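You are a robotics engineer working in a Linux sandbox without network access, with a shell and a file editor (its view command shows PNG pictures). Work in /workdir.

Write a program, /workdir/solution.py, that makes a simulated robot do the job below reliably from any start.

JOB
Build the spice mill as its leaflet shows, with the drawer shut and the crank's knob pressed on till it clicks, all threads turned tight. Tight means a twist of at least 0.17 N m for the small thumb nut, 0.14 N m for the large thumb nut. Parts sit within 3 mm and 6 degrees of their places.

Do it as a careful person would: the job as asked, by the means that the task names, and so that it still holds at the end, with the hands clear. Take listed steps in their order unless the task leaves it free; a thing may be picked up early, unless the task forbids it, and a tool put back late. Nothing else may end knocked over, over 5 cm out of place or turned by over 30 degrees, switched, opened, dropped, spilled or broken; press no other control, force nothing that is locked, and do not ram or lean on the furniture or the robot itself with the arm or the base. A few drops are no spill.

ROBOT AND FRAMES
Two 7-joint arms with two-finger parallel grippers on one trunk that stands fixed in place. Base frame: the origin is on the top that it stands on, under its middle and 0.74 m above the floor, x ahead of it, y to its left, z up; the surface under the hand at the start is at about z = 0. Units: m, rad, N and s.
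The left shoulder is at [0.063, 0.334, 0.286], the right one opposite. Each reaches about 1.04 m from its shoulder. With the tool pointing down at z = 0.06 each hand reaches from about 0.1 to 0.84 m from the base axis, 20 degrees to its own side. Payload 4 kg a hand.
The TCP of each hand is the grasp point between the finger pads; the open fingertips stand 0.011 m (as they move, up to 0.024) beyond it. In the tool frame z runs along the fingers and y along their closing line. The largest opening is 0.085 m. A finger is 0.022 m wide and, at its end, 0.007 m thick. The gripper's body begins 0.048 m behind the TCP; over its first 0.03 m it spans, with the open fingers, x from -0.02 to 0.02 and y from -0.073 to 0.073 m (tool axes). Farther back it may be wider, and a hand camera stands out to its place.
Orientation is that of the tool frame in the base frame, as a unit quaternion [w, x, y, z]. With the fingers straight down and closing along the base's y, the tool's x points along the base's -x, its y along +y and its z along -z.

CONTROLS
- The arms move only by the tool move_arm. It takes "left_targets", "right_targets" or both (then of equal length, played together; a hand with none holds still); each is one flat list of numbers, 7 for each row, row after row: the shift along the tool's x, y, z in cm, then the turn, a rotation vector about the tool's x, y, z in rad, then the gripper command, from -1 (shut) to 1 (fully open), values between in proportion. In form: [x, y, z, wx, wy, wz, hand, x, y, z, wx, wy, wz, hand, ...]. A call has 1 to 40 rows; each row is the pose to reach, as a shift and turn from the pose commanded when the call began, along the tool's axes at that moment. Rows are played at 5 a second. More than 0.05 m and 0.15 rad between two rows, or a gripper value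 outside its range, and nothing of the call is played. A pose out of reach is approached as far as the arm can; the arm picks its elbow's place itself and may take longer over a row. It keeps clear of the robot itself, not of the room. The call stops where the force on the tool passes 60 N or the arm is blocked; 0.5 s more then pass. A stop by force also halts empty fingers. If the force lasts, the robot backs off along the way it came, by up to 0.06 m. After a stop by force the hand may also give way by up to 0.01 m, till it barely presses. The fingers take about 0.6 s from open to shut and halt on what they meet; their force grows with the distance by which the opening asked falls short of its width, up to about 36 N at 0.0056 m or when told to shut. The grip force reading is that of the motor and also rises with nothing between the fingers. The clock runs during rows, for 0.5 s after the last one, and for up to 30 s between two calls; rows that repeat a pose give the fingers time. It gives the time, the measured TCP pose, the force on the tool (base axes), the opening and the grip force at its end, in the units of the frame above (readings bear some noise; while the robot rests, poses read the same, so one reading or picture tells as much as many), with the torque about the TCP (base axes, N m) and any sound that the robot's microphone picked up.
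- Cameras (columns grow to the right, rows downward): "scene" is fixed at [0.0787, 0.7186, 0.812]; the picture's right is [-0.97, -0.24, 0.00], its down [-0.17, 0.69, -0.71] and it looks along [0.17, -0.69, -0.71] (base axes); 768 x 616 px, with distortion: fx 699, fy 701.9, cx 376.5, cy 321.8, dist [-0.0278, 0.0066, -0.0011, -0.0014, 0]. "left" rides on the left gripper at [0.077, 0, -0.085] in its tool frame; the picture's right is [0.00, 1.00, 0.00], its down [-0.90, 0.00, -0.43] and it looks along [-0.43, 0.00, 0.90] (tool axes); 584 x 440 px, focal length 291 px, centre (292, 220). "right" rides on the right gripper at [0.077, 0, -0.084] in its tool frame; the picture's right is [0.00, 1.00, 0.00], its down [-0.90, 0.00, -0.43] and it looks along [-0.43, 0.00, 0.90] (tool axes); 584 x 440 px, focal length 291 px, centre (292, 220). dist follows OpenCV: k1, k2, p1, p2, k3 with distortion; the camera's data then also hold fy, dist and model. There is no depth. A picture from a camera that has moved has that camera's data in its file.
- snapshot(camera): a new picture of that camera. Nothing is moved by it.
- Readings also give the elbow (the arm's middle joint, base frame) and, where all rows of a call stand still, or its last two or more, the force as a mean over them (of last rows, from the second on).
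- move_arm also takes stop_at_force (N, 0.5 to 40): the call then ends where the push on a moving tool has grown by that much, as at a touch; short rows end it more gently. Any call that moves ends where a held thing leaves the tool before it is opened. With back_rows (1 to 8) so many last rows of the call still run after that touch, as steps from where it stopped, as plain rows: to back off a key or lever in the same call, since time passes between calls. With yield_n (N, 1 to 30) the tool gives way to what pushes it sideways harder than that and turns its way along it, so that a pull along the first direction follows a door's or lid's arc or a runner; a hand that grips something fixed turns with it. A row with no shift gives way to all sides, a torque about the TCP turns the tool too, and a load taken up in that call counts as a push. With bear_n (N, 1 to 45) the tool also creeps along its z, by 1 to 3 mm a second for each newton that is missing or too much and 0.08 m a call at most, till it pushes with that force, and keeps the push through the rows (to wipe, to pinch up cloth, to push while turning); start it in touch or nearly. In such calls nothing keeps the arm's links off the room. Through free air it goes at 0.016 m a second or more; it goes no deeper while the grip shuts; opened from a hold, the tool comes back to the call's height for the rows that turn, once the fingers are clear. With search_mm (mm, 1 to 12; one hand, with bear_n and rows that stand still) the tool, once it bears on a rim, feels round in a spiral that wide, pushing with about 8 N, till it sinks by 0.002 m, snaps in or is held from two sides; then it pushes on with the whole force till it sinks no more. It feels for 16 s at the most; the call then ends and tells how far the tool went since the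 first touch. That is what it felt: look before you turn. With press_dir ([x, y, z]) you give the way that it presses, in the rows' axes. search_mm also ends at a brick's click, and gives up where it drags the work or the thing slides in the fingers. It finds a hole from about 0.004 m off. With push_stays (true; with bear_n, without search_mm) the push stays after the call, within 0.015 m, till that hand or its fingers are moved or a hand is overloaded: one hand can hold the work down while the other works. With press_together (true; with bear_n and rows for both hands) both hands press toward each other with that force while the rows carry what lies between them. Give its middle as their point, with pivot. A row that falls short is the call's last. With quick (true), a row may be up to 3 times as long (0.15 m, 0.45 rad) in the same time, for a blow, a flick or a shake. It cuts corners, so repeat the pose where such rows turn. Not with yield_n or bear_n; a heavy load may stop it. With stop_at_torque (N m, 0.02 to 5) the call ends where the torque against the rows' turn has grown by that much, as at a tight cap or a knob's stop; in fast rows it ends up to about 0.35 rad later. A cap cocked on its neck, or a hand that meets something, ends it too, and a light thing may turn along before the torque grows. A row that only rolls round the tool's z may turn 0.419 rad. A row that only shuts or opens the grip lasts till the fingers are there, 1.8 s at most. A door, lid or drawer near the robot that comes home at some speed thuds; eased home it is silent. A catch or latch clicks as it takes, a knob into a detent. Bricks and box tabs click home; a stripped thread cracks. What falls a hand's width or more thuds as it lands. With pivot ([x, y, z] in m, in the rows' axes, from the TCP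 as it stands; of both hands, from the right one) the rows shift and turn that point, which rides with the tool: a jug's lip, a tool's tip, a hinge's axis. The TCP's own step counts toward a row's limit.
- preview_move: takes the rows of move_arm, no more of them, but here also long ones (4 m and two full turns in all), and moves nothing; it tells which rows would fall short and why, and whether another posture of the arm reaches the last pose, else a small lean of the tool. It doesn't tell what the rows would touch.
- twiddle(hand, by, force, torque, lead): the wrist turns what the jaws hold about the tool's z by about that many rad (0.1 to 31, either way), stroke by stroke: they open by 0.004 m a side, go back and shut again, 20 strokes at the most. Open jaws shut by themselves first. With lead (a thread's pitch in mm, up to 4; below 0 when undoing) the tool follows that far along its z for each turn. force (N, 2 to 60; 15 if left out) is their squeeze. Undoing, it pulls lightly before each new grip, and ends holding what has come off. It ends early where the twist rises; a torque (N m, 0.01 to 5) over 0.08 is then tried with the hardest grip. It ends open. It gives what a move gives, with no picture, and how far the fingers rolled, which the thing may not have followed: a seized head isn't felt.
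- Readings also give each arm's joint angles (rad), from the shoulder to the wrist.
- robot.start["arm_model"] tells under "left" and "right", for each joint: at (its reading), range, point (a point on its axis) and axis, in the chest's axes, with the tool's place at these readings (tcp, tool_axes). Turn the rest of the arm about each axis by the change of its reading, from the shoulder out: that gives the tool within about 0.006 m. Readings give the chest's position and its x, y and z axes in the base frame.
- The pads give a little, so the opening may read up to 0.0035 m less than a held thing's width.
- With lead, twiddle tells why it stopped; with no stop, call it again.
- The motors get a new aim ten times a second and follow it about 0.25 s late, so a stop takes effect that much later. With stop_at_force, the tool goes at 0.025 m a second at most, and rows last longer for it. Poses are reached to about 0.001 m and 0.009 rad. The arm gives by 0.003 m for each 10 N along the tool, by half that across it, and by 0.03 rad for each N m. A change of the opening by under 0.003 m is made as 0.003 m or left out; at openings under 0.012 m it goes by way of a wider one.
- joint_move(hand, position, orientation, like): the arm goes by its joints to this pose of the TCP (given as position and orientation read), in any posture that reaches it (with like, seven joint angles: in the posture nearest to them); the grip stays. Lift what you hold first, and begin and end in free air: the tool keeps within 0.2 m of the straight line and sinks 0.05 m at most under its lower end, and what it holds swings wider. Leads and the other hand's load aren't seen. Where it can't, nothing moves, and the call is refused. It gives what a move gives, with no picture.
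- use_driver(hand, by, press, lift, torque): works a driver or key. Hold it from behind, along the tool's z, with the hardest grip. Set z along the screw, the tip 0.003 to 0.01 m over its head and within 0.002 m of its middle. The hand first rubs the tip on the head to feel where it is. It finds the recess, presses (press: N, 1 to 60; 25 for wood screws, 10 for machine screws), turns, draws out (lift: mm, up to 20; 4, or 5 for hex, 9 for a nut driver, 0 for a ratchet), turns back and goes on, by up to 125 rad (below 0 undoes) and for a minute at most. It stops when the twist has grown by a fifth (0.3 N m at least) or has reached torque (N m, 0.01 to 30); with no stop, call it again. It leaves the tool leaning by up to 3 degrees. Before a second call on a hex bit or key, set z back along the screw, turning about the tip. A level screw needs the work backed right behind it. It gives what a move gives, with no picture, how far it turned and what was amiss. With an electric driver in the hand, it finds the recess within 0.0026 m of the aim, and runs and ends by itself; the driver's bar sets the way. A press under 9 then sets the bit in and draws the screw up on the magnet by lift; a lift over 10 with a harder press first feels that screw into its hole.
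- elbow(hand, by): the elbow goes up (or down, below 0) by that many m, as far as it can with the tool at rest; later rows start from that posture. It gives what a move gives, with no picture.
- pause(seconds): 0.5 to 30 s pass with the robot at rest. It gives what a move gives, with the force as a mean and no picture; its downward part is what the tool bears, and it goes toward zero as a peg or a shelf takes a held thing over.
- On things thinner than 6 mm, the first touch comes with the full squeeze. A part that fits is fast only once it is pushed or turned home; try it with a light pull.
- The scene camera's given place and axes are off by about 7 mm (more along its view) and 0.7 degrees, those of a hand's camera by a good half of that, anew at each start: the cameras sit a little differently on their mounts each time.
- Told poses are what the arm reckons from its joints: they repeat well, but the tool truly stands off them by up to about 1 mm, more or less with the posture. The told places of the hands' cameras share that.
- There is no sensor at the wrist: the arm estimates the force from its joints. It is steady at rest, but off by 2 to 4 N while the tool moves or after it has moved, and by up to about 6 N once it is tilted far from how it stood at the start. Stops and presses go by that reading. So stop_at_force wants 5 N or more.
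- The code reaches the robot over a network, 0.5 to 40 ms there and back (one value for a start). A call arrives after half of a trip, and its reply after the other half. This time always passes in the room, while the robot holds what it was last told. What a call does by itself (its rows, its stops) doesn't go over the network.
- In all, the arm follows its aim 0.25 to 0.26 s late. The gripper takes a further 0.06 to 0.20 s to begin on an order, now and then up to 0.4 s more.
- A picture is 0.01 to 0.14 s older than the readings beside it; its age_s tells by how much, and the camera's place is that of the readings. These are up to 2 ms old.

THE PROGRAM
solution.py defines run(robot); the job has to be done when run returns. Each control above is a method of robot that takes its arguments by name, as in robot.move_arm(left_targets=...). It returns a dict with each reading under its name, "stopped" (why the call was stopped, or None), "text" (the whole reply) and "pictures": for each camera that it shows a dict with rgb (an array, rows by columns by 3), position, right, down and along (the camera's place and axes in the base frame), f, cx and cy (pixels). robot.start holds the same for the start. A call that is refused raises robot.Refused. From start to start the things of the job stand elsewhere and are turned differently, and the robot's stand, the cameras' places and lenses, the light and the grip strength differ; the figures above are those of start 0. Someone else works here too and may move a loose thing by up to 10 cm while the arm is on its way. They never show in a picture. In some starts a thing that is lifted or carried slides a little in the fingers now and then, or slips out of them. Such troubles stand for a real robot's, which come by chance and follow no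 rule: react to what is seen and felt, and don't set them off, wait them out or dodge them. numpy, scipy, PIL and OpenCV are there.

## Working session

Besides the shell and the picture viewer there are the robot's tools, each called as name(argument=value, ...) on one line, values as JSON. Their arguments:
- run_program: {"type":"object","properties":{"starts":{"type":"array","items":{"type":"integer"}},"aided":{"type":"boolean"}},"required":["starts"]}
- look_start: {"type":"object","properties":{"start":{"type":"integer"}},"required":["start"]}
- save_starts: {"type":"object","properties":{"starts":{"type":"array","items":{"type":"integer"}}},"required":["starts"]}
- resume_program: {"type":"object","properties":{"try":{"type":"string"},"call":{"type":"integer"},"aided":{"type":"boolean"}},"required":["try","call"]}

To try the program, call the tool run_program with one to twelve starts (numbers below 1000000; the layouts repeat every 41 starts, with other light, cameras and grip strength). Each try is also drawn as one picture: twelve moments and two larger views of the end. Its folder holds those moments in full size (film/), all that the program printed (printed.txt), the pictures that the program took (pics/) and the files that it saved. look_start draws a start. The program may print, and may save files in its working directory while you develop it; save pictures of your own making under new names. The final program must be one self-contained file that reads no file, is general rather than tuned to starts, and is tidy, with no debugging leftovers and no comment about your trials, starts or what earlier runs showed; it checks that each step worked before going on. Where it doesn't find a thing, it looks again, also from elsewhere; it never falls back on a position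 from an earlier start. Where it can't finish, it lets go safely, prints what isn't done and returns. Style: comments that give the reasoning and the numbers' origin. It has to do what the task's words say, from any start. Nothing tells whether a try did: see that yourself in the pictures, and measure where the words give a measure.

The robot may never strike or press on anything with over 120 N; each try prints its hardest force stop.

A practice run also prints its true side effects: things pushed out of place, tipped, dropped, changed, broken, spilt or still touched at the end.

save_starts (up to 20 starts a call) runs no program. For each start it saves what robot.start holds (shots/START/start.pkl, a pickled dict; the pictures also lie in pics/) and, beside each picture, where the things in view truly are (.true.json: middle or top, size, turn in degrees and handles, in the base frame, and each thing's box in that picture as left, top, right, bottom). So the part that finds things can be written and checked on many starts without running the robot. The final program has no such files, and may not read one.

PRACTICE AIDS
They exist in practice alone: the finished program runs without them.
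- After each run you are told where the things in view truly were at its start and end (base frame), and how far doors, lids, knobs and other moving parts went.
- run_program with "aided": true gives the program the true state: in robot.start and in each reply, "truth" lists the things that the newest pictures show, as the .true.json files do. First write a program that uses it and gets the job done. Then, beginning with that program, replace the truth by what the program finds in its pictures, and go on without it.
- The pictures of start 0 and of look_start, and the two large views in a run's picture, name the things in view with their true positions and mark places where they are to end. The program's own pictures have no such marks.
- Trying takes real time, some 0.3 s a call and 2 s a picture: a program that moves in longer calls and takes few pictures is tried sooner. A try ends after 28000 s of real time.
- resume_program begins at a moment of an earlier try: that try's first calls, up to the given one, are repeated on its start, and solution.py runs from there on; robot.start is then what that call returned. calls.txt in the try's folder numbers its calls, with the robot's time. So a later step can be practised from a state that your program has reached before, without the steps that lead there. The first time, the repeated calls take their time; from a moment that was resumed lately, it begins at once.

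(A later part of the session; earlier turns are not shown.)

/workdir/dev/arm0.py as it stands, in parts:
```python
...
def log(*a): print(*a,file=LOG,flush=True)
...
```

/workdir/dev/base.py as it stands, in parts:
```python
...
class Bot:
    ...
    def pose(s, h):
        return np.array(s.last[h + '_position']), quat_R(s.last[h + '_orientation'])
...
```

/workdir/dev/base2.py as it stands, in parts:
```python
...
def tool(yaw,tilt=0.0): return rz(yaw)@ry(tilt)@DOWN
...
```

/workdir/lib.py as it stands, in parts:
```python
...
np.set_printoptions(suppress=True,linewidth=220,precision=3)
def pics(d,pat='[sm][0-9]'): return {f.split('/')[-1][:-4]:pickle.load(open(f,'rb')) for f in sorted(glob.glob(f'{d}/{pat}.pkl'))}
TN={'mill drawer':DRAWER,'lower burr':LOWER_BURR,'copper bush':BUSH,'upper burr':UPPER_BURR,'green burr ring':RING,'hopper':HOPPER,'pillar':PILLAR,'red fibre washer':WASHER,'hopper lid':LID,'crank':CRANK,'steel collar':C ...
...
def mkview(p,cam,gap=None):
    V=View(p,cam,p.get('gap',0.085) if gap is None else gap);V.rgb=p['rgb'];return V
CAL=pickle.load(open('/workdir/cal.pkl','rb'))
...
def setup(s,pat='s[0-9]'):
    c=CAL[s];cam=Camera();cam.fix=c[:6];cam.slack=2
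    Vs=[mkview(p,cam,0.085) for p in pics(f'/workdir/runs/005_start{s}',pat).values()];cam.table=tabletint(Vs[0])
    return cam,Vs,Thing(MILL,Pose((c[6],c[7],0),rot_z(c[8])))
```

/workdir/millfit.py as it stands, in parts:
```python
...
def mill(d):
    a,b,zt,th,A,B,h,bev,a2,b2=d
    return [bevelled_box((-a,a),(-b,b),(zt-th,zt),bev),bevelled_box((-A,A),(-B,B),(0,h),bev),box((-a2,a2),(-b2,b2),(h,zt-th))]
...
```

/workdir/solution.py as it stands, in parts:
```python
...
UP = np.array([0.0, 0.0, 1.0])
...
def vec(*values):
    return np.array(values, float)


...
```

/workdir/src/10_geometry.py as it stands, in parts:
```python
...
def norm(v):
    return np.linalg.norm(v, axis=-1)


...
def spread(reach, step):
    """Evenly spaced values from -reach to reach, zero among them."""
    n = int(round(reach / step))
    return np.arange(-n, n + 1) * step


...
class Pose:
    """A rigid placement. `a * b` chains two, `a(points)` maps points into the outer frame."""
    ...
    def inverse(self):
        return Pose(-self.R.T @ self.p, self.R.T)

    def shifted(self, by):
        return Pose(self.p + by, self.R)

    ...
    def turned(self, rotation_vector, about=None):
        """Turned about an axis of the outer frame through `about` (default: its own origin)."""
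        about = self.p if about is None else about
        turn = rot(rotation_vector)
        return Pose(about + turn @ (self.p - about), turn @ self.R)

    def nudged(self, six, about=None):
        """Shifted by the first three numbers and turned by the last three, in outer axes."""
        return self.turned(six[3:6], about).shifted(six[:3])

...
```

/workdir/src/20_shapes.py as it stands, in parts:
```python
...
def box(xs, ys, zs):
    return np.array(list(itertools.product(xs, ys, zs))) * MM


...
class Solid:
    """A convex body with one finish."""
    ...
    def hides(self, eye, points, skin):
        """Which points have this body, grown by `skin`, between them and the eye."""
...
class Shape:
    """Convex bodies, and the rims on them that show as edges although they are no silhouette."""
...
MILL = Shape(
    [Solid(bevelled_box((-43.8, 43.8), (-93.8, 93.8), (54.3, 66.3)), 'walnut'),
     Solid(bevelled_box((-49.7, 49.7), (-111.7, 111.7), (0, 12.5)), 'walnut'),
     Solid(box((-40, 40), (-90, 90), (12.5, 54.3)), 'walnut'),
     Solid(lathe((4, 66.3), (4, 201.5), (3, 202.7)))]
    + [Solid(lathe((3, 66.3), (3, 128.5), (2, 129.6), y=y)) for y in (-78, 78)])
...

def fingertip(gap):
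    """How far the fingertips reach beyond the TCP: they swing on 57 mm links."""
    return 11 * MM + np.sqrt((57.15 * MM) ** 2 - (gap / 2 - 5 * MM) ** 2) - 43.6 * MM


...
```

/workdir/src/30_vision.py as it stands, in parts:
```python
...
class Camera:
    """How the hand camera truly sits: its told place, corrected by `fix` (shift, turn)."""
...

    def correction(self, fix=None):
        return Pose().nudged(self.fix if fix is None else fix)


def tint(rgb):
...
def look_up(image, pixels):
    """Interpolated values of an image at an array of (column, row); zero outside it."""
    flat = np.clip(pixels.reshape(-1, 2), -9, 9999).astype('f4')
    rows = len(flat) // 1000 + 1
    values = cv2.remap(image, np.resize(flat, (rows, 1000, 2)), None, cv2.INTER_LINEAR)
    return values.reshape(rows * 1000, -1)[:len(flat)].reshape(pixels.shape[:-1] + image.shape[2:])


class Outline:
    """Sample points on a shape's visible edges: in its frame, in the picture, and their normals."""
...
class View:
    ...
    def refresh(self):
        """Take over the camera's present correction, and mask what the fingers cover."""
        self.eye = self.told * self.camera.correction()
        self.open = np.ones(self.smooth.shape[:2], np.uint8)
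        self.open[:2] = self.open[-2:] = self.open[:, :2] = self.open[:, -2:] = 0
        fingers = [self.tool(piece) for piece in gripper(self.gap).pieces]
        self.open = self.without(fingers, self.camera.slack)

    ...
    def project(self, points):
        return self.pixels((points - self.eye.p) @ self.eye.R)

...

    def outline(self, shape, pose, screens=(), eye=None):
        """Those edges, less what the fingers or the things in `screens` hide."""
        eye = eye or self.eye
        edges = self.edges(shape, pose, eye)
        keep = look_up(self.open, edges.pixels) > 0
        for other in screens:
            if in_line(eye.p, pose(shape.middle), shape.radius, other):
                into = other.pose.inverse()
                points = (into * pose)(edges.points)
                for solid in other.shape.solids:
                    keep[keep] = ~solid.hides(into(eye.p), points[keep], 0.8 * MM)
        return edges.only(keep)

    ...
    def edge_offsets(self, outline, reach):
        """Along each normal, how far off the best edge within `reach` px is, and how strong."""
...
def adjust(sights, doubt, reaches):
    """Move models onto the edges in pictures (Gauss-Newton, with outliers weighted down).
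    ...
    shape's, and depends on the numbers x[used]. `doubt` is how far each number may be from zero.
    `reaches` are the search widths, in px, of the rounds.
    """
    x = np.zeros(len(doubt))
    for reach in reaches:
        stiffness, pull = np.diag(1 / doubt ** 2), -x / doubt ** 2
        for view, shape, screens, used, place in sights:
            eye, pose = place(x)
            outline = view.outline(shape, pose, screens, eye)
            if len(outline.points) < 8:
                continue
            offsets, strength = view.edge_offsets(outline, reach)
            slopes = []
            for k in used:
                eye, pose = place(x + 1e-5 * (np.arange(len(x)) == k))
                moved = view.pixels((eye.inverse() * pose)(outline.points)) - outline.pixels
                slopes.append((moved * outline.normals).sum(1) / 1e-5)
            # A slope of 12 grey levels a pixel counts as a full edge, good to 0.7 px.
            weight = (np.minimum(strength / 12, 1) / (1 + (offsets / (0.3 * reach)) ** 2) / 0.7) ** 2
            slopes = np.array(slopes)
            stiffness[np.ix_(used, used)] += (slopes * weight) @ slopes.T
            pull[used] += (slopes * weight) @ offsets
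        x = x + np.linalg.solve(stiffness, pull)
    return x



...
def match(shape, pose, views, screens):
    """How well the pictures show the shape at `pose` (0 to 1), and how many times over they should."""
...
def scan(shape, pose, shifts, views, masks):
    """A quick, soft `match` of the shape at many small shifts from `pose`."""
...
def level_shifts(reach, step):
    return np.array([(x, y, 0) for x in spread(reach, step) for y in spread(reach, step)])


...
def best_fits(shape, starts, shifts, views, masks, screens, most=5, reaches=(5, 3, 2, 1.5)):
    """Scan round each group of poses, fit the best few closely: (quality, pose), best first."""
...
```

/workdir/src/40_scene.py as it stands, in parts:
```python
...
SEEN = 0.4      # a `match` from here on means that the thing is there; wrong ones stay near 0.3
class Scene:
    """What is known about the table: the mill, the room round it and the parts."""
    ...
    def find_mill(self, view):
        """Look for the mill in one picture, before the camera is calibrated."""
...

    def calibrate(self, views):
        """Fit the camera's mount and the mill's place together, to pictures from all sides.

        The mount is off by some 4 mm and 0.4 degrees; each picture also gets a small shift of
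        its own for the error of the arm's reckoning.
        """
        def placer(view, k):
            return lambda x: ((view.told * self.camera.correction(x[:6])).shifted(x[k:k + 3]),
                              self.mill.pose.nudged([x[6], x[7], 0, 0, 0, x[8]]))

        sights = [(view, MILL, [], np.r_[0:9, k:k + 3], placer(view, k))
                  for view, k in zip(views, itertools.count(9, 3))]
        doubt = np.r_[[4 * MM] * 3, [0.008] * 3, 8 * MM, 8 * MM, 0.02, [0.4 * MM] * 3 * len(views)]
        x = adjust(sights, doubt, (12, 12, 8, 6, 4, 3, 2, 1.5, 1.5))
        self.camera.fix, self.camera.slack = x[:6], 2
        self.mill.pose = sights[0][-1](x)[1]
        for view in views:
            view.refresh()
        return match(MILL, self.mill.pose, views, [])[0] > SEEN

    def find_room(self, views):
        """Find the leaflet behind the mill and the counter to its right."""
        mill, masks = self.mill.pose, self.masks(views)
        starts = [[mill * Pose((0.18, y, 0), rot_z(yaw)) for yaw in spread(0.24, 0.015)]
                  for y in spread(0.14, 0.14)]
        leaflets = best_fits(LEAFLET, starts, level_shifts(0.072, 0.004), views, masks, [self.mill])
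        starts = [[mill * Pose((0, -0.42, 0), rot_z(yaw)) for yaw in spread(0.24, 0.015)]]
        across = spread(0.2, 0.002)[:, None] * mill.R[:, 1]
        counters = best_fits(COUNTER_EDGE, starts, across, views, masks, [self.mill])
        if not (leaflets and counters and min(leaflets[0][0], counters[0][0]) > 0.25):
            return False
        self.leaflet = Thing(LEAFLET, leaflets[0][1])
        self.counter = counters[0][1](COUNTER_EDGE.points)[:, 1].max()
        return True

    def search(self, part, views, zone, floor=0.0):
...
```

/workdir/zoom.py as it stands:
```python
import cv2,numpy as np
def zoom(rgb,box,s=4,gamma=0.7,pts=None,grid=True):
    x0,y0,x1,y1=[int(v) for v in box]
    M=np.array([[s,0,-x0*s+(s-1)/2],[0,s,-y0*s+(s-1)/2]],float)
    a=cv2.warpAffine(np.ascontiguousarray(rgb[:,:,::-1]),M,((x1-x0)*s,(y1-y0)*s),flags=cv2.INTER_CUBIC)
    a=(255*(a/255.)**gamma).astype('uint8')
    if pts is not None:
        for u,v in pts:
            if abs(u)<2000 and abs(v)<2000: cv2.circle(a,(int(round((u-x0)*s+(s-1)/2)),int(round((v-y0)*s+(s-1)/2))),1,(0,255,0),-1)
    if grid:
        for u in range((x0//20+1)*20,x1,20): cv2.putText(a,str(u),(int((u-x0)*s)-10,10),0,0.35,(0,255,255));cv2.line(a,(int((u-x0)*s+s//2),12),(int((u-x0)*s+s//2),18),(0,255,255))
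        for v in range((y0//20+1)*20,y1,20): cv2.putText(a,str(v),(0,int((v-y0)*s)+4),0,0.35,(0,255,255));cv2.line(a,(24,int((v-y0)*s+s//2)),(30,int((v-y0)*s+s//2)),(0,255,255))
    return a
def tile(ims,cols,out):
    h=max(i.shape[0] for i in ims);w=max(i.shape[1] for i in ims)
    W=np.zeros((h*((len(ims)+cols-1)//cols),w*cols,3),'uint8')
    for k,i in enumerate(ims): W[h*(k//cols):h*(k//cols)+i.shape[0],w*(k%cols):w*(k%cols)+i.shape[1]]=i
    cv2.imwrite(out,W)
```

View /workdir/v/a.png

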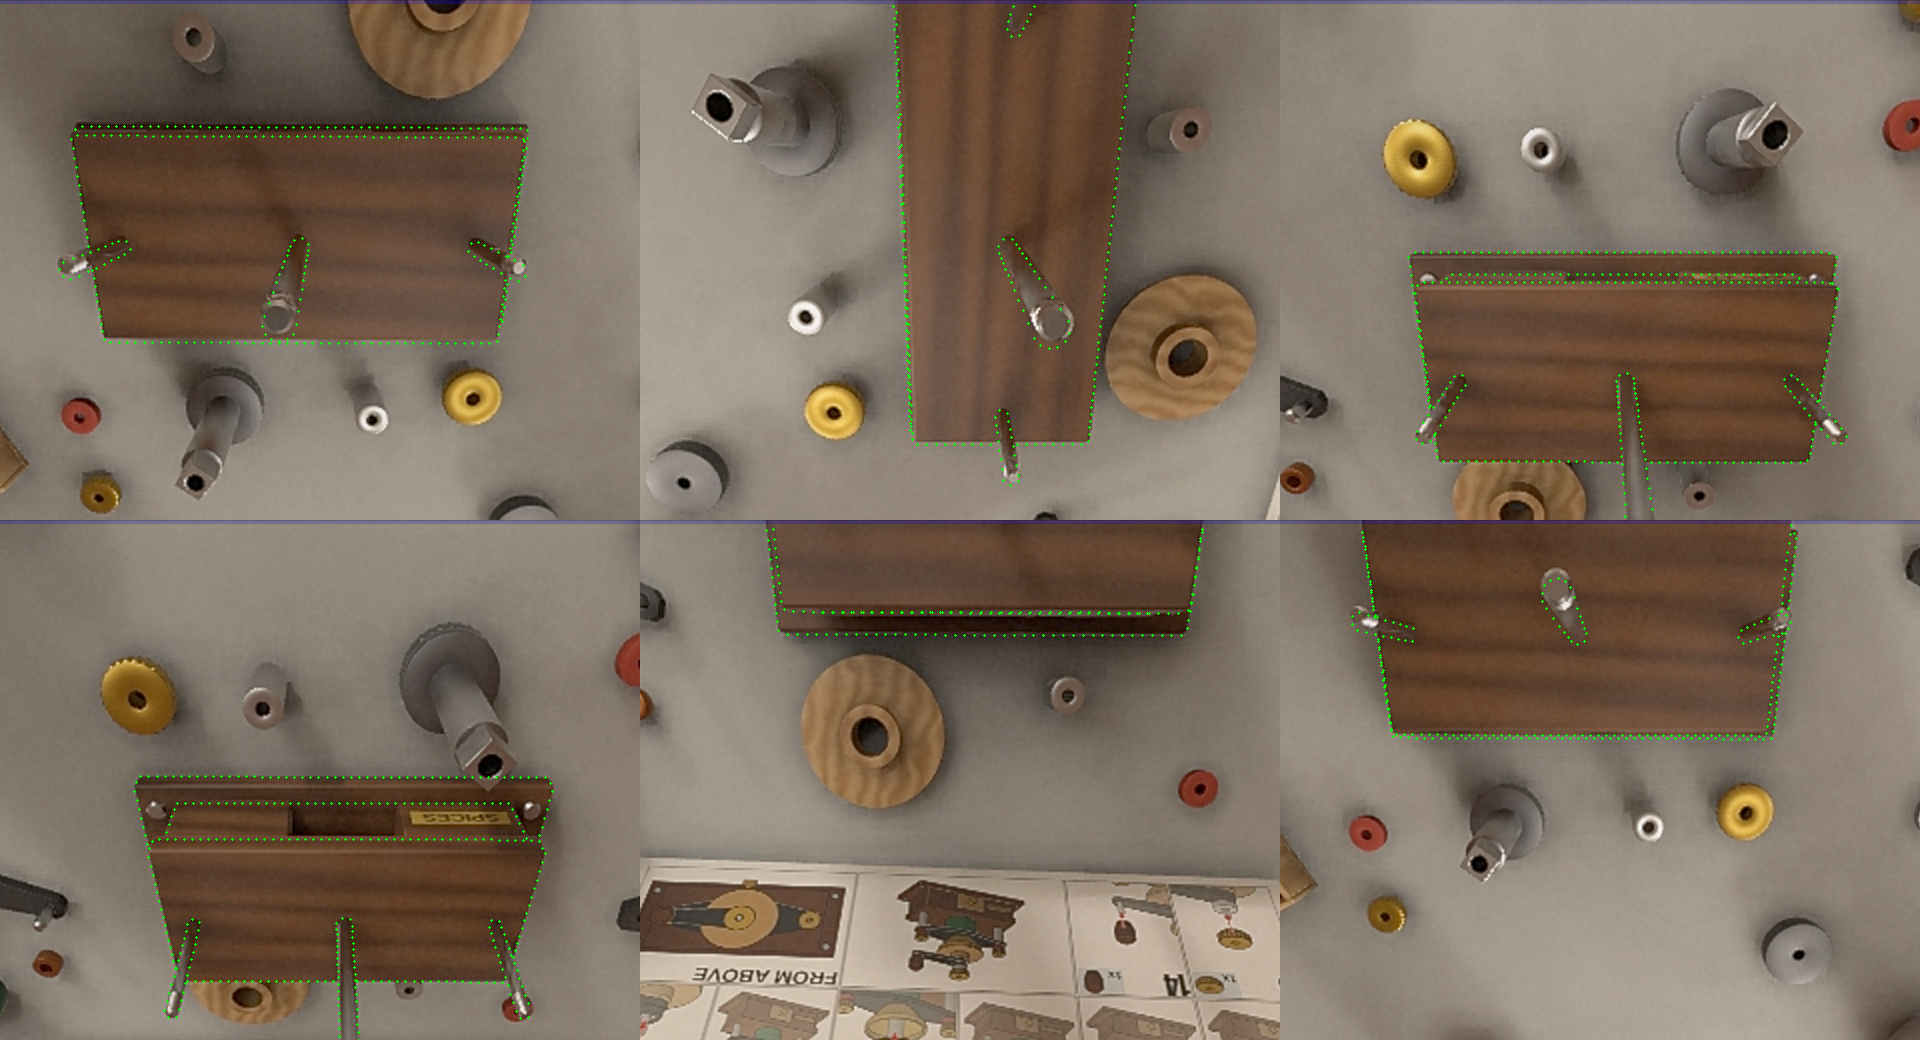

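```bash
cd /workdir; python3 - <<'E'
s=open('src/30_vision.py').read()
s=s.replace('''    def outline(self, shape, pose, screens=(), eye=None):
        """Those edges, less what the fingers or the things in `screens` hide."""
        eye = eye or self.eye
        edges = self.edges(shape, pose, eye)
        keep = look_up(self.open, edges.pixels) > 0
''','''    def outline(self, shape, pose, screens=(), eye=None, outer=False):
        """Those edges, less what the fingers or the things in `screens` hide.

        With `outer`, only the silhouette of the whole: it is the one edge that a wide search
        can't mix up with its neighbours.
        """
        eye = eye or self.eye
        edges = self.edges(shape, pose, eye)
        keep = (look_up(self.open, edges.pixels) > 0) | (shape is PADS)
        if outer:
            beside = np.c_[(edges.pixels + 2 * edges.normals - self.centre) / self.f, keep * 0 + 1]
            into = pose.inverse() * eye
            for solid in shape.solids:
                keep &= ~solid.hides(into.p, into(beside), 0)
''')
s=s.replace("outline = view.outline(shape, pose, screens, eye)\n            if len","outline = view.outline(shape, pose, screens, eye, outer=reach > 3 or shape is MILL)\n            if len")
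open('src/30_vision.py','w').write(s)
E
cat > t15.py <<'E'
exec(open('lib.py').read())
PADS=None
CAL2={}
for s in (0,5,7,16,17,22):
    P=pics(f'runs/005_start{s}');res=[]
    for names in ([*P],['s0','s1','s2','s3','s4','s5','s6']):
        S=Scene();Vs={k:mkview(P[k],S.camera,0.085) for k in names};S.find_mill(Vs['s0']);t=time.time();ok=S.calibrate(list(Vs.values()))
        r=[]
        for V in Vs.values():
            o=V.outline(MILL,S.mill.pose,outer=True);off,st=V.edge_offsets(o,2);r.append(np.median(np.abs(off[st>6])))
        print(s,len(names),ok,S.camera.fix*1e3,S.mill.pose.p[:2]*1e3,round(S.mill.pose.yaw,4),np.round(r,1));res.append((S,Vs))
    S,Vs=res[0];CAL2[s]=np.r_[S.camera.fix,S.mill.pose.p[:2],S.mill.pose.yaw]
pickle.dump(CAL2,open('cal.pkl','wb'))
E
python3 t15.py
```

```text
0 13 True [-2.426  0.551 10.003 -4.402  3.264 -2.112] [343.837 -56.953] 0.0013 [0.2 0.4 0.4 0.3 0.3 0.4 0.2 0.4 0.5 0.4 0.4 0.3 0.5]
0 7 True [-3.066  0.147  9.351 -6.557  4.473 -1.408] [343.824 -57.146] 0.0013 [0.5 0.4 0.4 0.3 0.3 0.3 0.4]
5 13 True [ 0.925  1.864  2.62  -5.072 -1.413  2.939] [344.157 -57.108] 0.0005 [1.5 0.7 1.  0.2 0.5 0.4 0.3 0.5 0.4 0.2 1.  0.3 0.5]
5 7 True [ 0.369  1.607  1.942 -8.12  -0.796  4.863] [344.94  -56.933] 0.0004 [0.3 0.3 0.4 0.3 0.4 0.4 0.4]
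7 13 True [-1.037  0.9    1.512 -0.102  4.38   2.339] [ 395.256 -307.14 ] -0.0003 [0.2 0.3 0.2 0.4 0.3 0.4 0.4 0.4 0.2 0.5 0.4 0.4 0.3]
7 7 True [-0.122  1.027  1.162 -0.41   3.155  1.173] [ 395.066 -307.162] 0.0006 [0.2 0.3 0.2 0.4 0.4 0.3 0.1]
16 13 True [ 1.814 -0.697  9.316  0.934 -2.068  1.761] [ 394.161 -206.538] -0.0013 [0.1 0.3 0.3 0.3 0.3 0.2 0.1 0.3 0.3 0.2 0.4 0.1 0.1]
16 7 True [ 0.438 -0.441  9.628  2.015  0.924  3.594] [ 394.143 -206.486] -0.0018 [0.3 0.2 0.3 0.1 0.3 0.2 0.1]
17 13 True [-0.669 -2.736  8.982 -1.642 -3.575  0.842] [ 394.939 -556.994] 0.0013 [0.2 0.2 0.2 0.3 0.1 0.3 0.2 0.3 0.5 0.2 0.  0.3 0.3]
17 7 True [-0.354 -2.146  8.864 -0.359 -4.143  0.398] [ 394.851 -557.073] 0.0009 [0.2 0.3 0.5 0.2 0.1 0.2 0.3]
22 13 True [ 4.07  -1.264  5.066 -0.024  6.78  -4.627] [344.85 -56.99] 0.0004 [0.2 0.3 0.1 0.1 0.1 0.3 0.1 0.3 0.3 0.3 0.2 0.3 0.3]
22 7 True [ 1.826 -1.737  5.201 -0.857  6.779 -4.469] [344.822 -59.225] 0.0014 [0.1 0.3 0.4 0.4 0.2 0.3 0.2]
```

```bash
cd /workdir; cat > t16.py <<'E'
exec(open('lib.py').read())
from scipy.optimize import least_squares
PADS=None
# strip: y0,y1 beyond gap/2, top,bottom behind tip, x ; separately for open and shut
def corners(g,par):
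    y0,y1,t,b,x=par;tip=fingertip(g)/MM
    return [np.array([(x,k*(g/2/MM+y),tip-z) for y,z in ((y0,t),(y1,t),(y1,b),(y0,b))])*MM for k in (1,-1)]
def samples(g,par):
    P=[];D=[]
    for c in corners(g,par):
        for i in range(4):
            n=4 if i%2==0 else 10
            for u in np.linspace(.15,.85,n): P.append(c[i]+(c[(i+1)%4]-c[i])*u);D.append(c[(i+1)%4]-c[i])
    return np.array(P),np.array(D)
def measure(V,g):
    # own search: bright quadrilateral, per finger
    from scipy.optimize import minimize
    out=[]
    G=np.log(V.smooth.mean(2)+20)
    for c in corners(g,(1,6,1,36.5,11)):
        q0=V.project(V.tool(c));best=None
        def pts(q):
            P=[];N=[]
            for i in range(4):
                n=6 if i%2==0 else 20;d=q[(i+1)%4]-q[i];nn=vec(d[1],-d[0])/norm(d)
                if nn@(q[i]-q.mean(0))<0: nn=-nn
                P.append(q[i]+d*np.linspace(.12,.88,n)[:,None]);N.append(np.tile(nn,(n,1)))
            return np.vstack(P),np.vstack(N)
        P,N=pts(q0)
        cand=[(np.clip(look_up(G,(m:=q0.mean(0))+(P-m)*k+(dx,dy)-N)-look_up(G,m+(P-m)*k+(dx,dy)+N),-.3,.3).mean(),k,dx,dy) for k in (.94,.97,1,1.03,1.06) for dx in range(-6,7) for dy in range(-7,8)]
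        _,k,dx,dy=max(cand);q=m+(q0-m)*k+(dx,dy)
        for r in (3,2,1.5):
            P,N=pts(q);off,st=V.edge_offsets(Outline(P,P,N,None),r);E=P+N*off[:,None];L=[];j=0
            for i in range(4):
                n=6 if i%2==0 else 20;v=cv2.fitLine(E[j:j+n].astype('f4'),cv2.DIST_HUBER,0.3,.01,.01).ravel();j+=n;L.append(np.cross([v[2],v[3],1],[v[2]+v[0],v[3]+v[1],1]))
            q=np.array([(h:=np.cross(L[i-1],L[i]))[:2]/h[2] for i in range(4)])
        out.append(q)
    return np.array(out)
D={}
for s in CAL:
    cam,Vs,mill=setup(s,'[sm][0-9]');Q=np.median([measure(V,.085) for V in Vs[:9]],0)
    Vsh=mkview(pics(f'runs/005_start{s}','shut')['shut'],cam,0.);D[s]=(Q,measure(Vsh,0.),Vs[0].f)
    print(s,Vs[0].f,Q.reshape(-1).round(1),D[s][1].reshape(-1).round(1))
pickle.dump(D,open('strips.pkl','wb'))
def resid(x,w):
    r=[]
    for i,(s,(Q,Qs,f)) in enumerate(D.items()):
        d=x[10+6*i:16+6*i];eye=(Camera.TOLD*Pose().nudged(CAL[s][:6]+d*1e-3)).inverse()
        for g,par,q in ((.085,x[:5],Q),(0.,x[5:10],Qs)):
            p=eye(np.array(corners(g,par)));r.append((p[...,:2]/p[...,2:]*f+(291.5,219.5)-q).ravel()/.3)
        r.append(d/w)
    r.append([(x[4]-11)/.1,(x[9]-11)/.1])
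    return np.concatenate(r)
for w in (.001,3):
    o=least_squares(resid,np.r_[1,6,1,36.5,11,1,6,1,36.5,11,np.zeros(36)],args=(w,),loss='soft_l1');print(o.x[:10],np.abs(o.fun).mean()*.3);print(o.x[10:].reshape(6,6))
E
python3 t16.py
```

```text
0 290.9 [416.7 273.8 431.1 273.5 492.2 357.5 471.3 357.4 166.1 272.2 154.1 268.3  89.9 356.8 110.9 356.7] [293.3 253.5 305.8 253.5 311.2 317.8 294.8 317.6 289.6 253.5 276.7 253.5 271.5 317.8 289.5 317.6]
5 290.9 [401.9 263.4 415.9 263.6 464.7 336.  445.7 335.9 167.1 264.1 155.3 261.9  98.5 337.5 117.5 337.2] [286.6 246.4 298.7 246.5 301.  303.3 284.7 303.3 282.8 246.5 271.1 246.4 264.6 303.3 279.6 303.3]
7 290.9 [408.2 279.1 418.2 272.4 466.3 344.7 447.3 344.6 173.1 272.9 159.4 272.9 109.3 346.9 128.4 346.7] [290.2 253.6 302.4 253.5 306.9 312.3 290.5 311.3 287.1 253.7 275.1 253.7 270.2 312.  286.2 311.8]
16 290.9 [407.5 279.1 422.5 280.  478.3 364.5 457.8 364.5 155.3 284.4 143.5 280.6  80.8 365.2 101.3 364.9] [285.5 259.3 298.2 259.2 301.1 325.1 283.2 324.8 281.6 259.3 269.6 259.4 261.5 325.3 277.9 325.1]
17 290.9 [413.9 285.4 428.4 285.3 486.2 372.6 465.3 372.5 163.7 288.  150.4 285.8  90.6 372.5 111.3 372.4] [291.1 264.2 304.3 264.  308.4 331.7 290.3 331.6 287.4 263.8 275.3 264.1 268.7 331.7 285.5 331.6]
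22 290.9 [392.4 279.6 406.  279.3 452.6 359.4 433.2 359.3 152.4 279.1 137.8 279.9  77.3 358.6  96.9 358.5] [276.1 259.6 288.8 259.4 287.6 321.8 271.  321.6 272.3 259.4 260.7 259.4 250.2 321.7 265.9 321.7]
[ 1.693  6.763  2.819 36.774 11.106  0.71   5.737  3.315 37.569 11.134] 1.0049860211102306
[[ 0.  0. -0. -0.  0. -0.]
 [ 0.  0. -0. -0.  0. -0.]
 [-0. -0.  0.  0. -0.  0.]
 [-0.  0. -0. -0. -0.  0.]
 [ 0. -0.  0.  0.  0. -0.]
 [ 0. -0.  0.  0.  0. -0.]]
[ 1.857  7.029  2.271 36.495 11.013  0.737  5.738  2.787 37.171 10.987] 0.3332903523436627
[[ 0.107  0.573  0.2    0.607  1.225 -2.087]
 [ 0.461  1.497  0.518  2.265 -1.76   2.025]
 [-0.038 -0.825 -0.463 -1.71  -0.554  1.462]
 [-0.313 -0.183 -0.027 -0.325  0.352  1.201]
 [ 0.248 -0.542  0.041 -1.556 -1.005  1.576]
 [ 0.459 -0.208 -0.18   1.107 -1.489  0.744]]
```

```bash
cd /workdir; cat > t14.py <<'E'
exec(open('lib.py').read())
PADS=None
P=pics('runs/005_start22','s[0-6]');S=Scene();Vs=[mkview(p,S.camera,0.085) for p in P.values()];S.find_mill(Vs[0]);S.calibrate(Vs);print(S.mill.pose.p)
ims=[]
for i in (0,2,5,1,3,4):
    V=Vs[i];px=V.outline(MILL,S.mill.pose,outer=True).pixels;c=(px.min(0)+px.max(0))/2
    ims.append(zoom(V.rgb,(c[0]-140,c[1]-70,c[0]+140,c[1]+70),3,.6,px,False))
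tile(ims,2,'v/a.png')
E
python3 t14.py
```

```text
[ 0.345 -0.059  0.   ]
```

View /workdir/v/a.png

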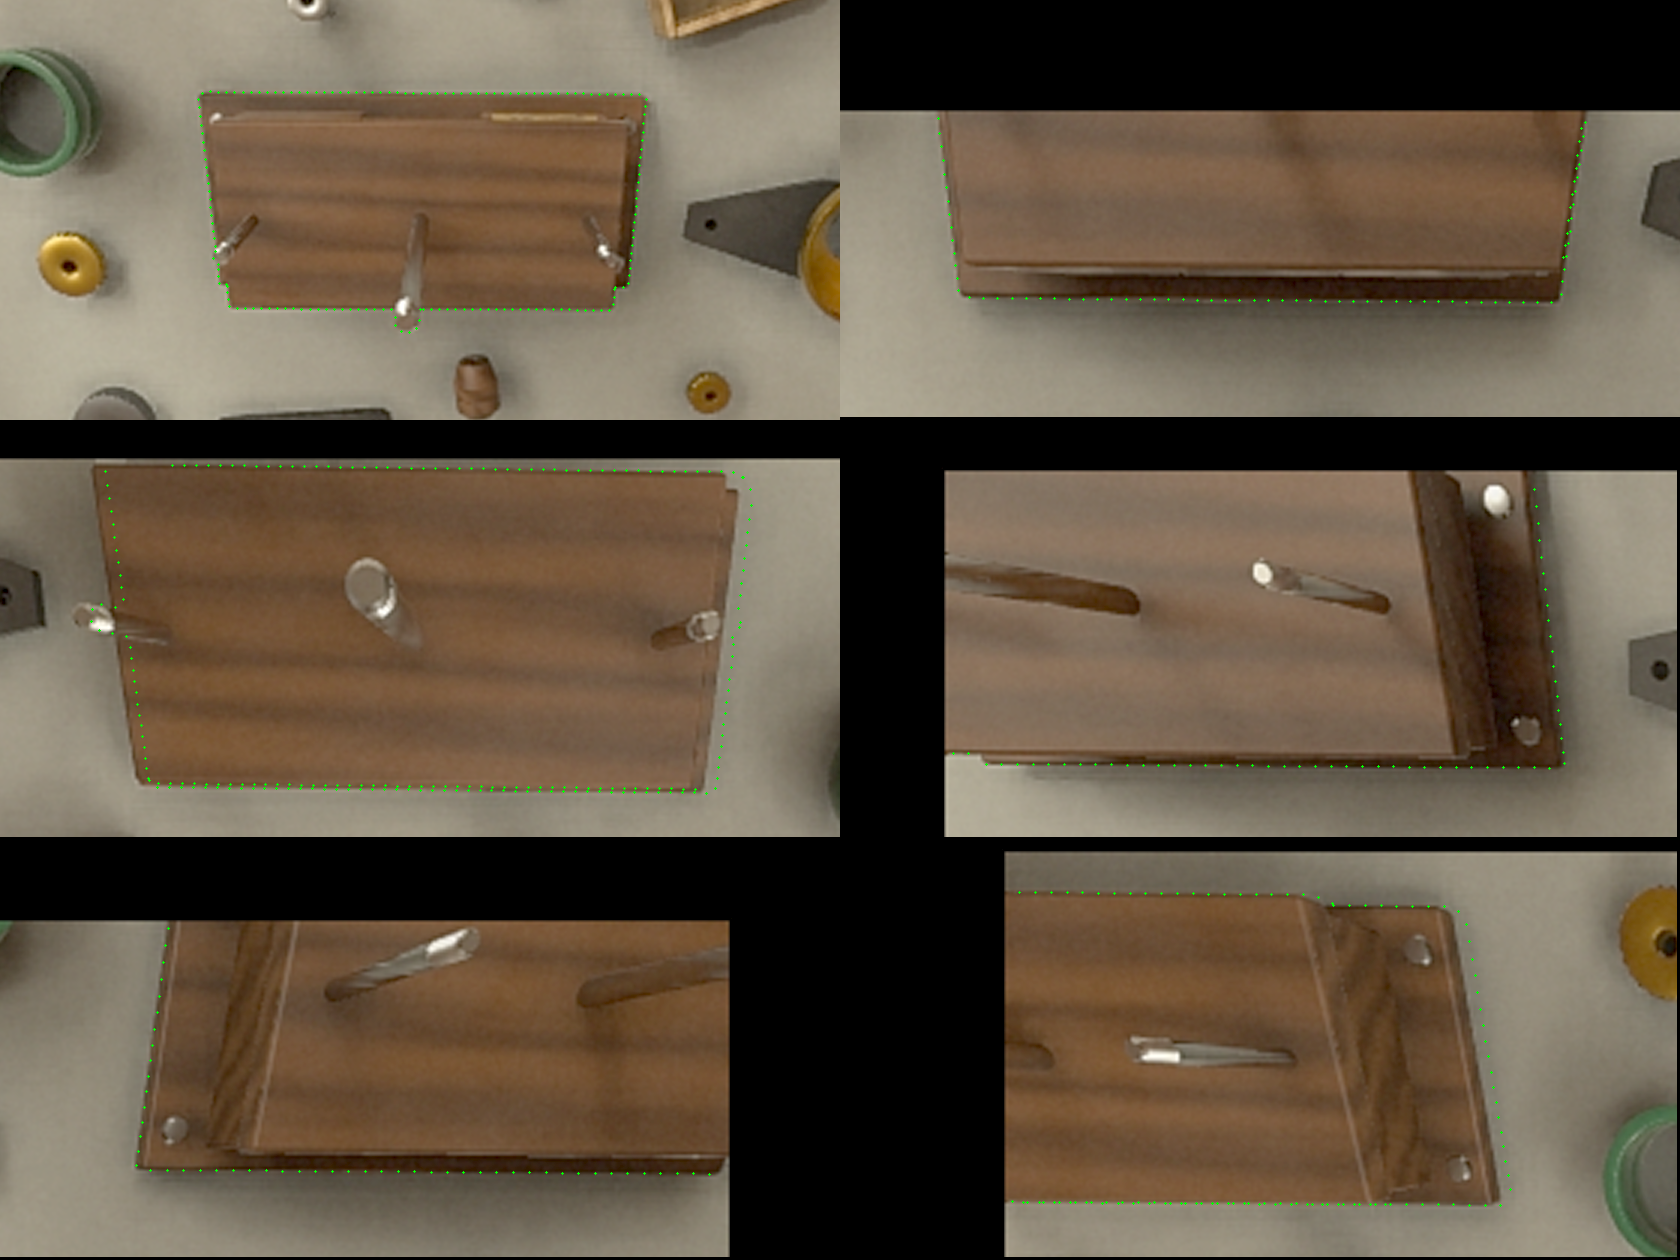

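```bash
cd /workdir; python3 - <<'E'
s=open('src/30_vision.py').read()
s=s.replace("weight = (np.minimum(strength / 12, 1) / (1 + (offsets / (0.3 * reach)) ** 2) / 0.7) ** 2","weight = (np.minimum(strength / 12, 1) / 0.7) ** 2 / (1 + (offsets / (0.3 * reach)) ** 2)")
s=s.replace("(look_up(self.open, edges.pixels) > 0) | (shape is PADS)","(look_up(self.open, edges.pixels) > 0) | (shape is PAD_SIDES)")
open('src/30_vision.py','w').write(s)
s=open('src/20_shapes.py').read()
s=s.replace('''

def fingertip''','''
# The light side faces of the wide open pads, in the tool frame: a mark for the hand camera.
PAD_SIDES = Shape([Solid(box((10.9, 11), ys, (-25.1, 9))) for ys in ((44.3, 49.4), (-49.4, -44.3))])


def fingertip''',1)
open('src/20_shapes.py','w').write(s)
s=open('src/40_scene.py').read()
a=s.index('    def calibrate');b=s.index('    def find_room')
s=s[:a]+'''    def calibrate(self, views):
        """Fit the camera's mount and the mill's place together, to pictures from all sides.

        The mount is off by up to 10 mm and half a degree. The mill alone can hardly tell a shift
        of the camera from a tilt; the pads, being near, can, and join in once the fit is close.
        Each picture also gets a small shift of its own, for the error of the arm's reckoning.
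        """
        def eye(view, x):
            return view.told * Pose().nudged(self.camera.fix + x[:6])

        def mill(x):
            return self.mill.pose.nudged([x[6], x[7], 0, 0, 0, x[8]])

        def mill_sight(view, k):
            return view, MILL, [], np.r_[0:9, k:k + 3], lambda x: (
                eye(view, x).shifted(x[k:k + 3]), mill(x))

        def pad_sight(view):
            return view, PAD_SIDES, [], np.r_[0:6, 9:12], lambda x: (
                eye(view, x), view.tool * Pose(x[9:12]))

        mills = [mill_sight(view, 12 + 3 * i) for i, view in enumerate(views)]
        pads = [pad_sight(view) for view in views[-3:]]
        doubt = np.r_[[5 * MM] * 3, [0.01] * 3, 8 * MM, 8 * MM, 0.02, [0.1 * MM] * 3,
                      [0.3 * MM] * 3 * len(views)]
        for sights, reaches in ((mills, (24, 20, 16, 12, 10, 8, 6, 5, 4, 3)),
                                (mills + pads, (5, 4, 4, 3, 3, 2, 2, 1.5, 1.5))):
            x = adjust(sights, doubt, reaches)
            self.camera.fix, self.mill.pose = self.camera.fix + x[:6], mill(x)
        self.camera.slack = 2
        for view in views:
            view.refresh()
        return match(MILL, self.mill.pose, views, [])[0] > SEEN

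'''+s[b:]
open('src/40_scene.py','w').write(s)
s=open('src/30_vision.py').read()
s=s.replace('''
    def correction(self, fix=None):
        return Pose().nudged(self.fix if fix is None else fix)
''','').replace("self.told * self.camera.correction()","self.told * Pose().nudged(self.camera.fix)")
open('src/30_vision.py','w').write(s)
E
sed -i 's/^PADS=None//; s/for names in (\[\*P\],/for names in ([*P],["s0","s1","s2","s3","s4","s5","s6","m1","m2"],/' t15.py; python3 t15.py
```

```text
0 13 True [-2.011  1.136 10.875 -1.939  2.277 -2.499] [343.815 -56.957] 0.001 [0.3 0.4 0.4 0.3 0.3 0.5 0.1 0.4 0.5 0.4 0.4 0.4 0.5]
0 9 True [-3.052  2.666 12.832  1.446  2.161  4.45 ] [343.724 -57.307] -0.0056 [0.3 0.8 0.4 1.  1.  0.6 0.7 0.7 0.5]
0 7 True [-3.17   9.192 15.568 17.825  2.798  1.936] [341.722 -57.136] -0.0021 [1.2 0.6 0.2 1.5 0.9 0.1 0.4]
5 13 True [ 1.292  3.316  3.856 -2.295 -2.88   4.229] [345.024 -57.11 ] -0.0016 [0.2 0.2 0.2 0.2 0.4 0.3 0.2 0.3 0.4 0.3 0.4 0.3 0.4]
5 9 True [ 1.256  3.281  3.957 -2.25  -2.607  4.409] [345.035 -57.12 ] -0.0015 [0.2 0.3 0.4 0.3 0.4 0.3 0.4 0.2 0.2]
5 7 True [ 0.765  7.646  5.125  3.21  -1.508  4.163] [342.557 -56.895] -0.0006 [0.3 1.5 0.1 0.9 0.2 0.1 0.4]
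7 13 True [-1.278  0.008  1.757 -1.896  4.847  3.002] [ 395.202 -307.154] -0.0006 [0.4 0.4 0.2 0.3 0.3 0.4 0.4 0.3 0.1 0.4 0.5 0.4 0.3]
7 9 True [-1.366 -0.086  1.807 -2.129  5.519  2.968] [ 395.11  -307.137] -0.0002 [0.3 0.3 0.2 0.4 0.5 0.3 0.2 0.5 0.2]
7 7 True [-1.338 -0.108  1.872 -2.056  5.425  3.045] [ 395.023 -307.247] 0.0005 [0.3 0.3 0.2 0.3 0.7 0.3 0.1]
16 13 True [ 1.425 -0.892  9.897  1.109 -1.203  1.705] [ 394.108 -206.612] -0.0009 [0.1 0.3 0.3 0.4 0.4 0.3 0.3 0.4 0.4 0.1 0.4 0.1 0. ]
16 9 True [ 1.321 -0.916 10.053  1.396 -0.844  1.925] [ 394.086 -206.422] -0.0007 [0.3 0.4 0.4 0.2 0.3 0.2 0.1 0.3 0.3]
16 7 True [ 1.362 -0.932 10.056  1.415 -0.918  1.758] [ 394.073 -206.485] -0.0009 [0.3 0.3 0.4 0.2 0.3 0.3 0.2]
17 13 True [-0.657 -3.208  9.569 -2.009 -3.628  1.11 ] [ 394.886 -556.994] 0.001 [0.3 0.2 0.3 0.4 0.1 0.3 0.3 0.4 0.4 0.3 0.1 0.3 0.4]
17 9 True [-0.673 -3.288  9.677 -2.028 -3.433  1.186] [ 394.866 -557.096] 0.0007 [0.3 0.5 0.5 0.2 0.1 0.3 0.4 0.3 0.3]
17 7 True [-0.639 -3.291  9.734 -1.777 -3.619  1.087] [ 394.784 -557.097] 0.001 [0.3 0.4 0.4 0.3 0.2 0.2 0.3]
22 13 True [ 4.313 -1.663  5.578 -0.35   6.27  -5.14 ] [344.804 -56.956] 0.0007 [0.3 0.5 0.2 0.3 0.3 0.3 0.1 0.4 0.4 0.4 0.1 0.3 0.3]
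22 9 True [ 3.67   3.075  7.558 12.99   7.086 -2.796] [344.524 -56.878] -0.0004 [0.5 0.4 0.2 0.6 0.2 0.3 0.4 0.4 0.6]
22 7 True [ 2.225  1.394  5.925  6.78   9.805 -0.6  ] [344.551 -56.902] -0.0002 [0.1 0.3 0.3 0.8 0.5 0.3 0.5]
```

```bash
cd /workdir; python3 - <<'E'
s=open('src/40_scene.py').read()
a=s.index('    def calibrate');b=s.index('    def find_room')
s=s[:a]+'''    def calibrate(self, views):
        """Find how the camera truly sits, and the mill's exact place, from pictures all round.

        The mount is off by some 5 mm and half a degree. The pads, being near, give away its
        shift; with that known, the mill seen from opposite sides gives its tilt.
        """
        shifts = np.array(list(itertools.product(spread(8, 1), spread(8, 1), spread(16, 1)))) * MM
        scores = sum(scan(PAD_SIDES, view.tool, shifts @ view.told.R.T, [view],
                          [np.ones_like(view.open)]) for view in views[-4:])
        self.camera.fix[:3] -= shifts[scores.argmax()]
        for view in views:
            view.refresh()
        starts = [[self.mill.pose.turned(yaw * UP) for yaw in spread(0.03, 0.01)]]
        fits = best_fits(MILL, starts, level_shifts(0.02, 0.001), views,
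                         [view.open for view in views], [])
        if not fits:
            return False

        def eye(view, x):
            return view.told * Pose().nudged(self.camera.fix + x[:6])

        def mill(x):
            return fits[0][1].nudged([x[6], x[7], 0, 0, 0, x[8]])

        def pad_sight(view):
            return view, PAD_SIDES, [], np.r_[0:6, 9:12], lambda x: (
                eye(view, x), view.tool * Pose(x[9:12]))

        def mill_sight(view, k):    # with a small shift of its own, for the arm's reckoning
            return view, MILL, [], np.r_[0:9, k:k + 3], lambda x: (
                eye(view, x).shifted(x[k:k + 3]), mill(x))

        sights = [pad_sight(view) for view in views[-4:]]
        sights += [mill_sight(view, 12 + 3 * i) for i, view in enumerate(views)]
        doubt = np.r_[[2 * MM] * 3, [0.007] * 3, 3 * MM, 3 * MM, 0.02, [0.1 * MM] * 3,
                      [0.3 * MM] * 3 * len(views)]
        x = adjust(sights, doubt, (6, 5, 4, 4, 3, 3, 2, 2, 1.5, 1.5))
        self.mill.pose, self.camera.fix, self.camera.slack = mill(x), self.camera.fix + x[:6], 2
        for view in views:
            view.refresh()
        return match(MILL, self.mill.pose, views, [])[0] > SEEN

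'''+s[b:]
open('src/40_scene.py','w').write(s)
E
python3 t15.py
```

```text
0 13 True [-2.024  1.143 10.87  -1.896  2.308 -2.495] [343.807 -56.957] 0.0011 [0.3 0.4 0.4 0.3 0.3 0.5 0.1 0.4 0.5 0.4 0.4 0.4 0.5]
0 9 True [-1.952  1.101 10.955 -2.242  2.106 -2.413] [343.697 -57.022] 0.0005 [0.2 0.3 0.4 0.4 0.4 0.4 0.5 0.4 0.3]
0 7 True [-1.965  1.083 10.974 -2.353  2.045 -2.484] [343.737 -57.223] 0.0011 [0.2 0.4 0.4 0.3 0.4 0.3 0.5]
5 13 True [ 1.277  3.323  3.854 -2.249 -2.81   4.188] [345.011 -57.111] -0.0015 [0.2 0.2 0.2 0.2 0.4 0.3 0.2 0.3 0.4 0.3 0.4 0.3 0.4]
5 9 True [ 1.234  3.288  3.957 -2.13  -2.486  4.234] [344.99  -57.126] -0.0009 [0.2 0.2 0.4 0.2 0.4 0.4 0.4 0.2 0.2]
5 7 True [ 1.224  3.282  3.985 -1.919 -2.453  4.108] [344.859 -57.111] 0.0007 [0.3 0.3 0.4 0.2 0.4 0.5 0.5]
7 13 True [-1.289  0.016  1.763 -1.86   4.904  3.084] [ 395.201 -307.151] -0.0007 [0.4 0.4 0.2 0.3 0.3 0.4 0.4 0.4 0.1 0.4 0.6 0.4 0.4]
7 9 True [-1.353 -0.066  1.821 -2.02   5.42   3.074] [ 395.105 -307.149] -0.0003 [0.3 0.3 0.1 0.4 0.6 0.3 0.2 0.5 0.2]
7 7 True [-1.338 -0.101  1.868 -2.024  5.454  3.098] [ 395.02  -307.241] 0.0004 [0.3 0.3 0.2 0.3 0.7 0.3 0.1]
16 13 True [ 1.41  -0.897  9.901  1.089 -1.12   1.694] [ 394.107 -206.607] -0.0009 [0.1 0.3 0.3 0.4 0.4 0.3 0.2 0.4 0.4 0.1 0.4 0.1 0. ]
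16 9 True [ 1.302 -0.929 10.057  1.353 -0.728  1.851] [ 394.086 -206.417] -0.0006 [0.3 0.4 0.4 0.2 0.3 0.2 0.1 0.3 0.3]
16 7 True [ 1.349 -0.944 10.062  1.372 -0.831  1.76 ] [ 394.074 -206.481] -0.0008 [0.3 0.4 0.4 0.2 0.3 0.3 0.2]
17 13 True [-0.677 -3.216  9.569 -2.047 -3.57   1.201] [ 394.887 -556.993] 0.001 [0.3 0.2 0.3 0.4 0.1 0.3 0.3 0.4 0.4 0.3 0.1 0.3 0.4]
17 9 True [-0.671 -3.269  9.688 -1.931 -3.438  1.191] [ 394.864 -557.092] 0.0007 [0.3 0.4 0.4 0.2 0.1 0.3 0.4 0.3 0.3]
17 7 True [-0.662 -3.302  9.725 -1.855 -3.503  1.17 ] [ 394.785 -557.09 ] 0.001 [0.3 0.4 0.5 0.3 0.2 0.2 0.3]
22 13 True [ 4.321 -1.664  5.586 -0.343  6.225 -5.141] [344.804 -56.956] 0.0007 [0.3 0.5 0.2 0.3 0.3 0.3 0.1 0.4 0.4 0.3 0.1 0.3 0.3]
22 9 True [ 4.335 -1.734  5.708 -0.364  6.2   -4.983] [344.826 -56.908] 0.0006 [0.2 0.4 0.4 0.3 0.1 0.4 0.3 0.5 0.2]
22 7 True [ 4.346 -1.768  5.75  -0.206  6.262 -5.06 ] [344.776 -56.948] 0.0015 [0.2 0.4 0.4 0.4 0.2 0.4 0.3]
```

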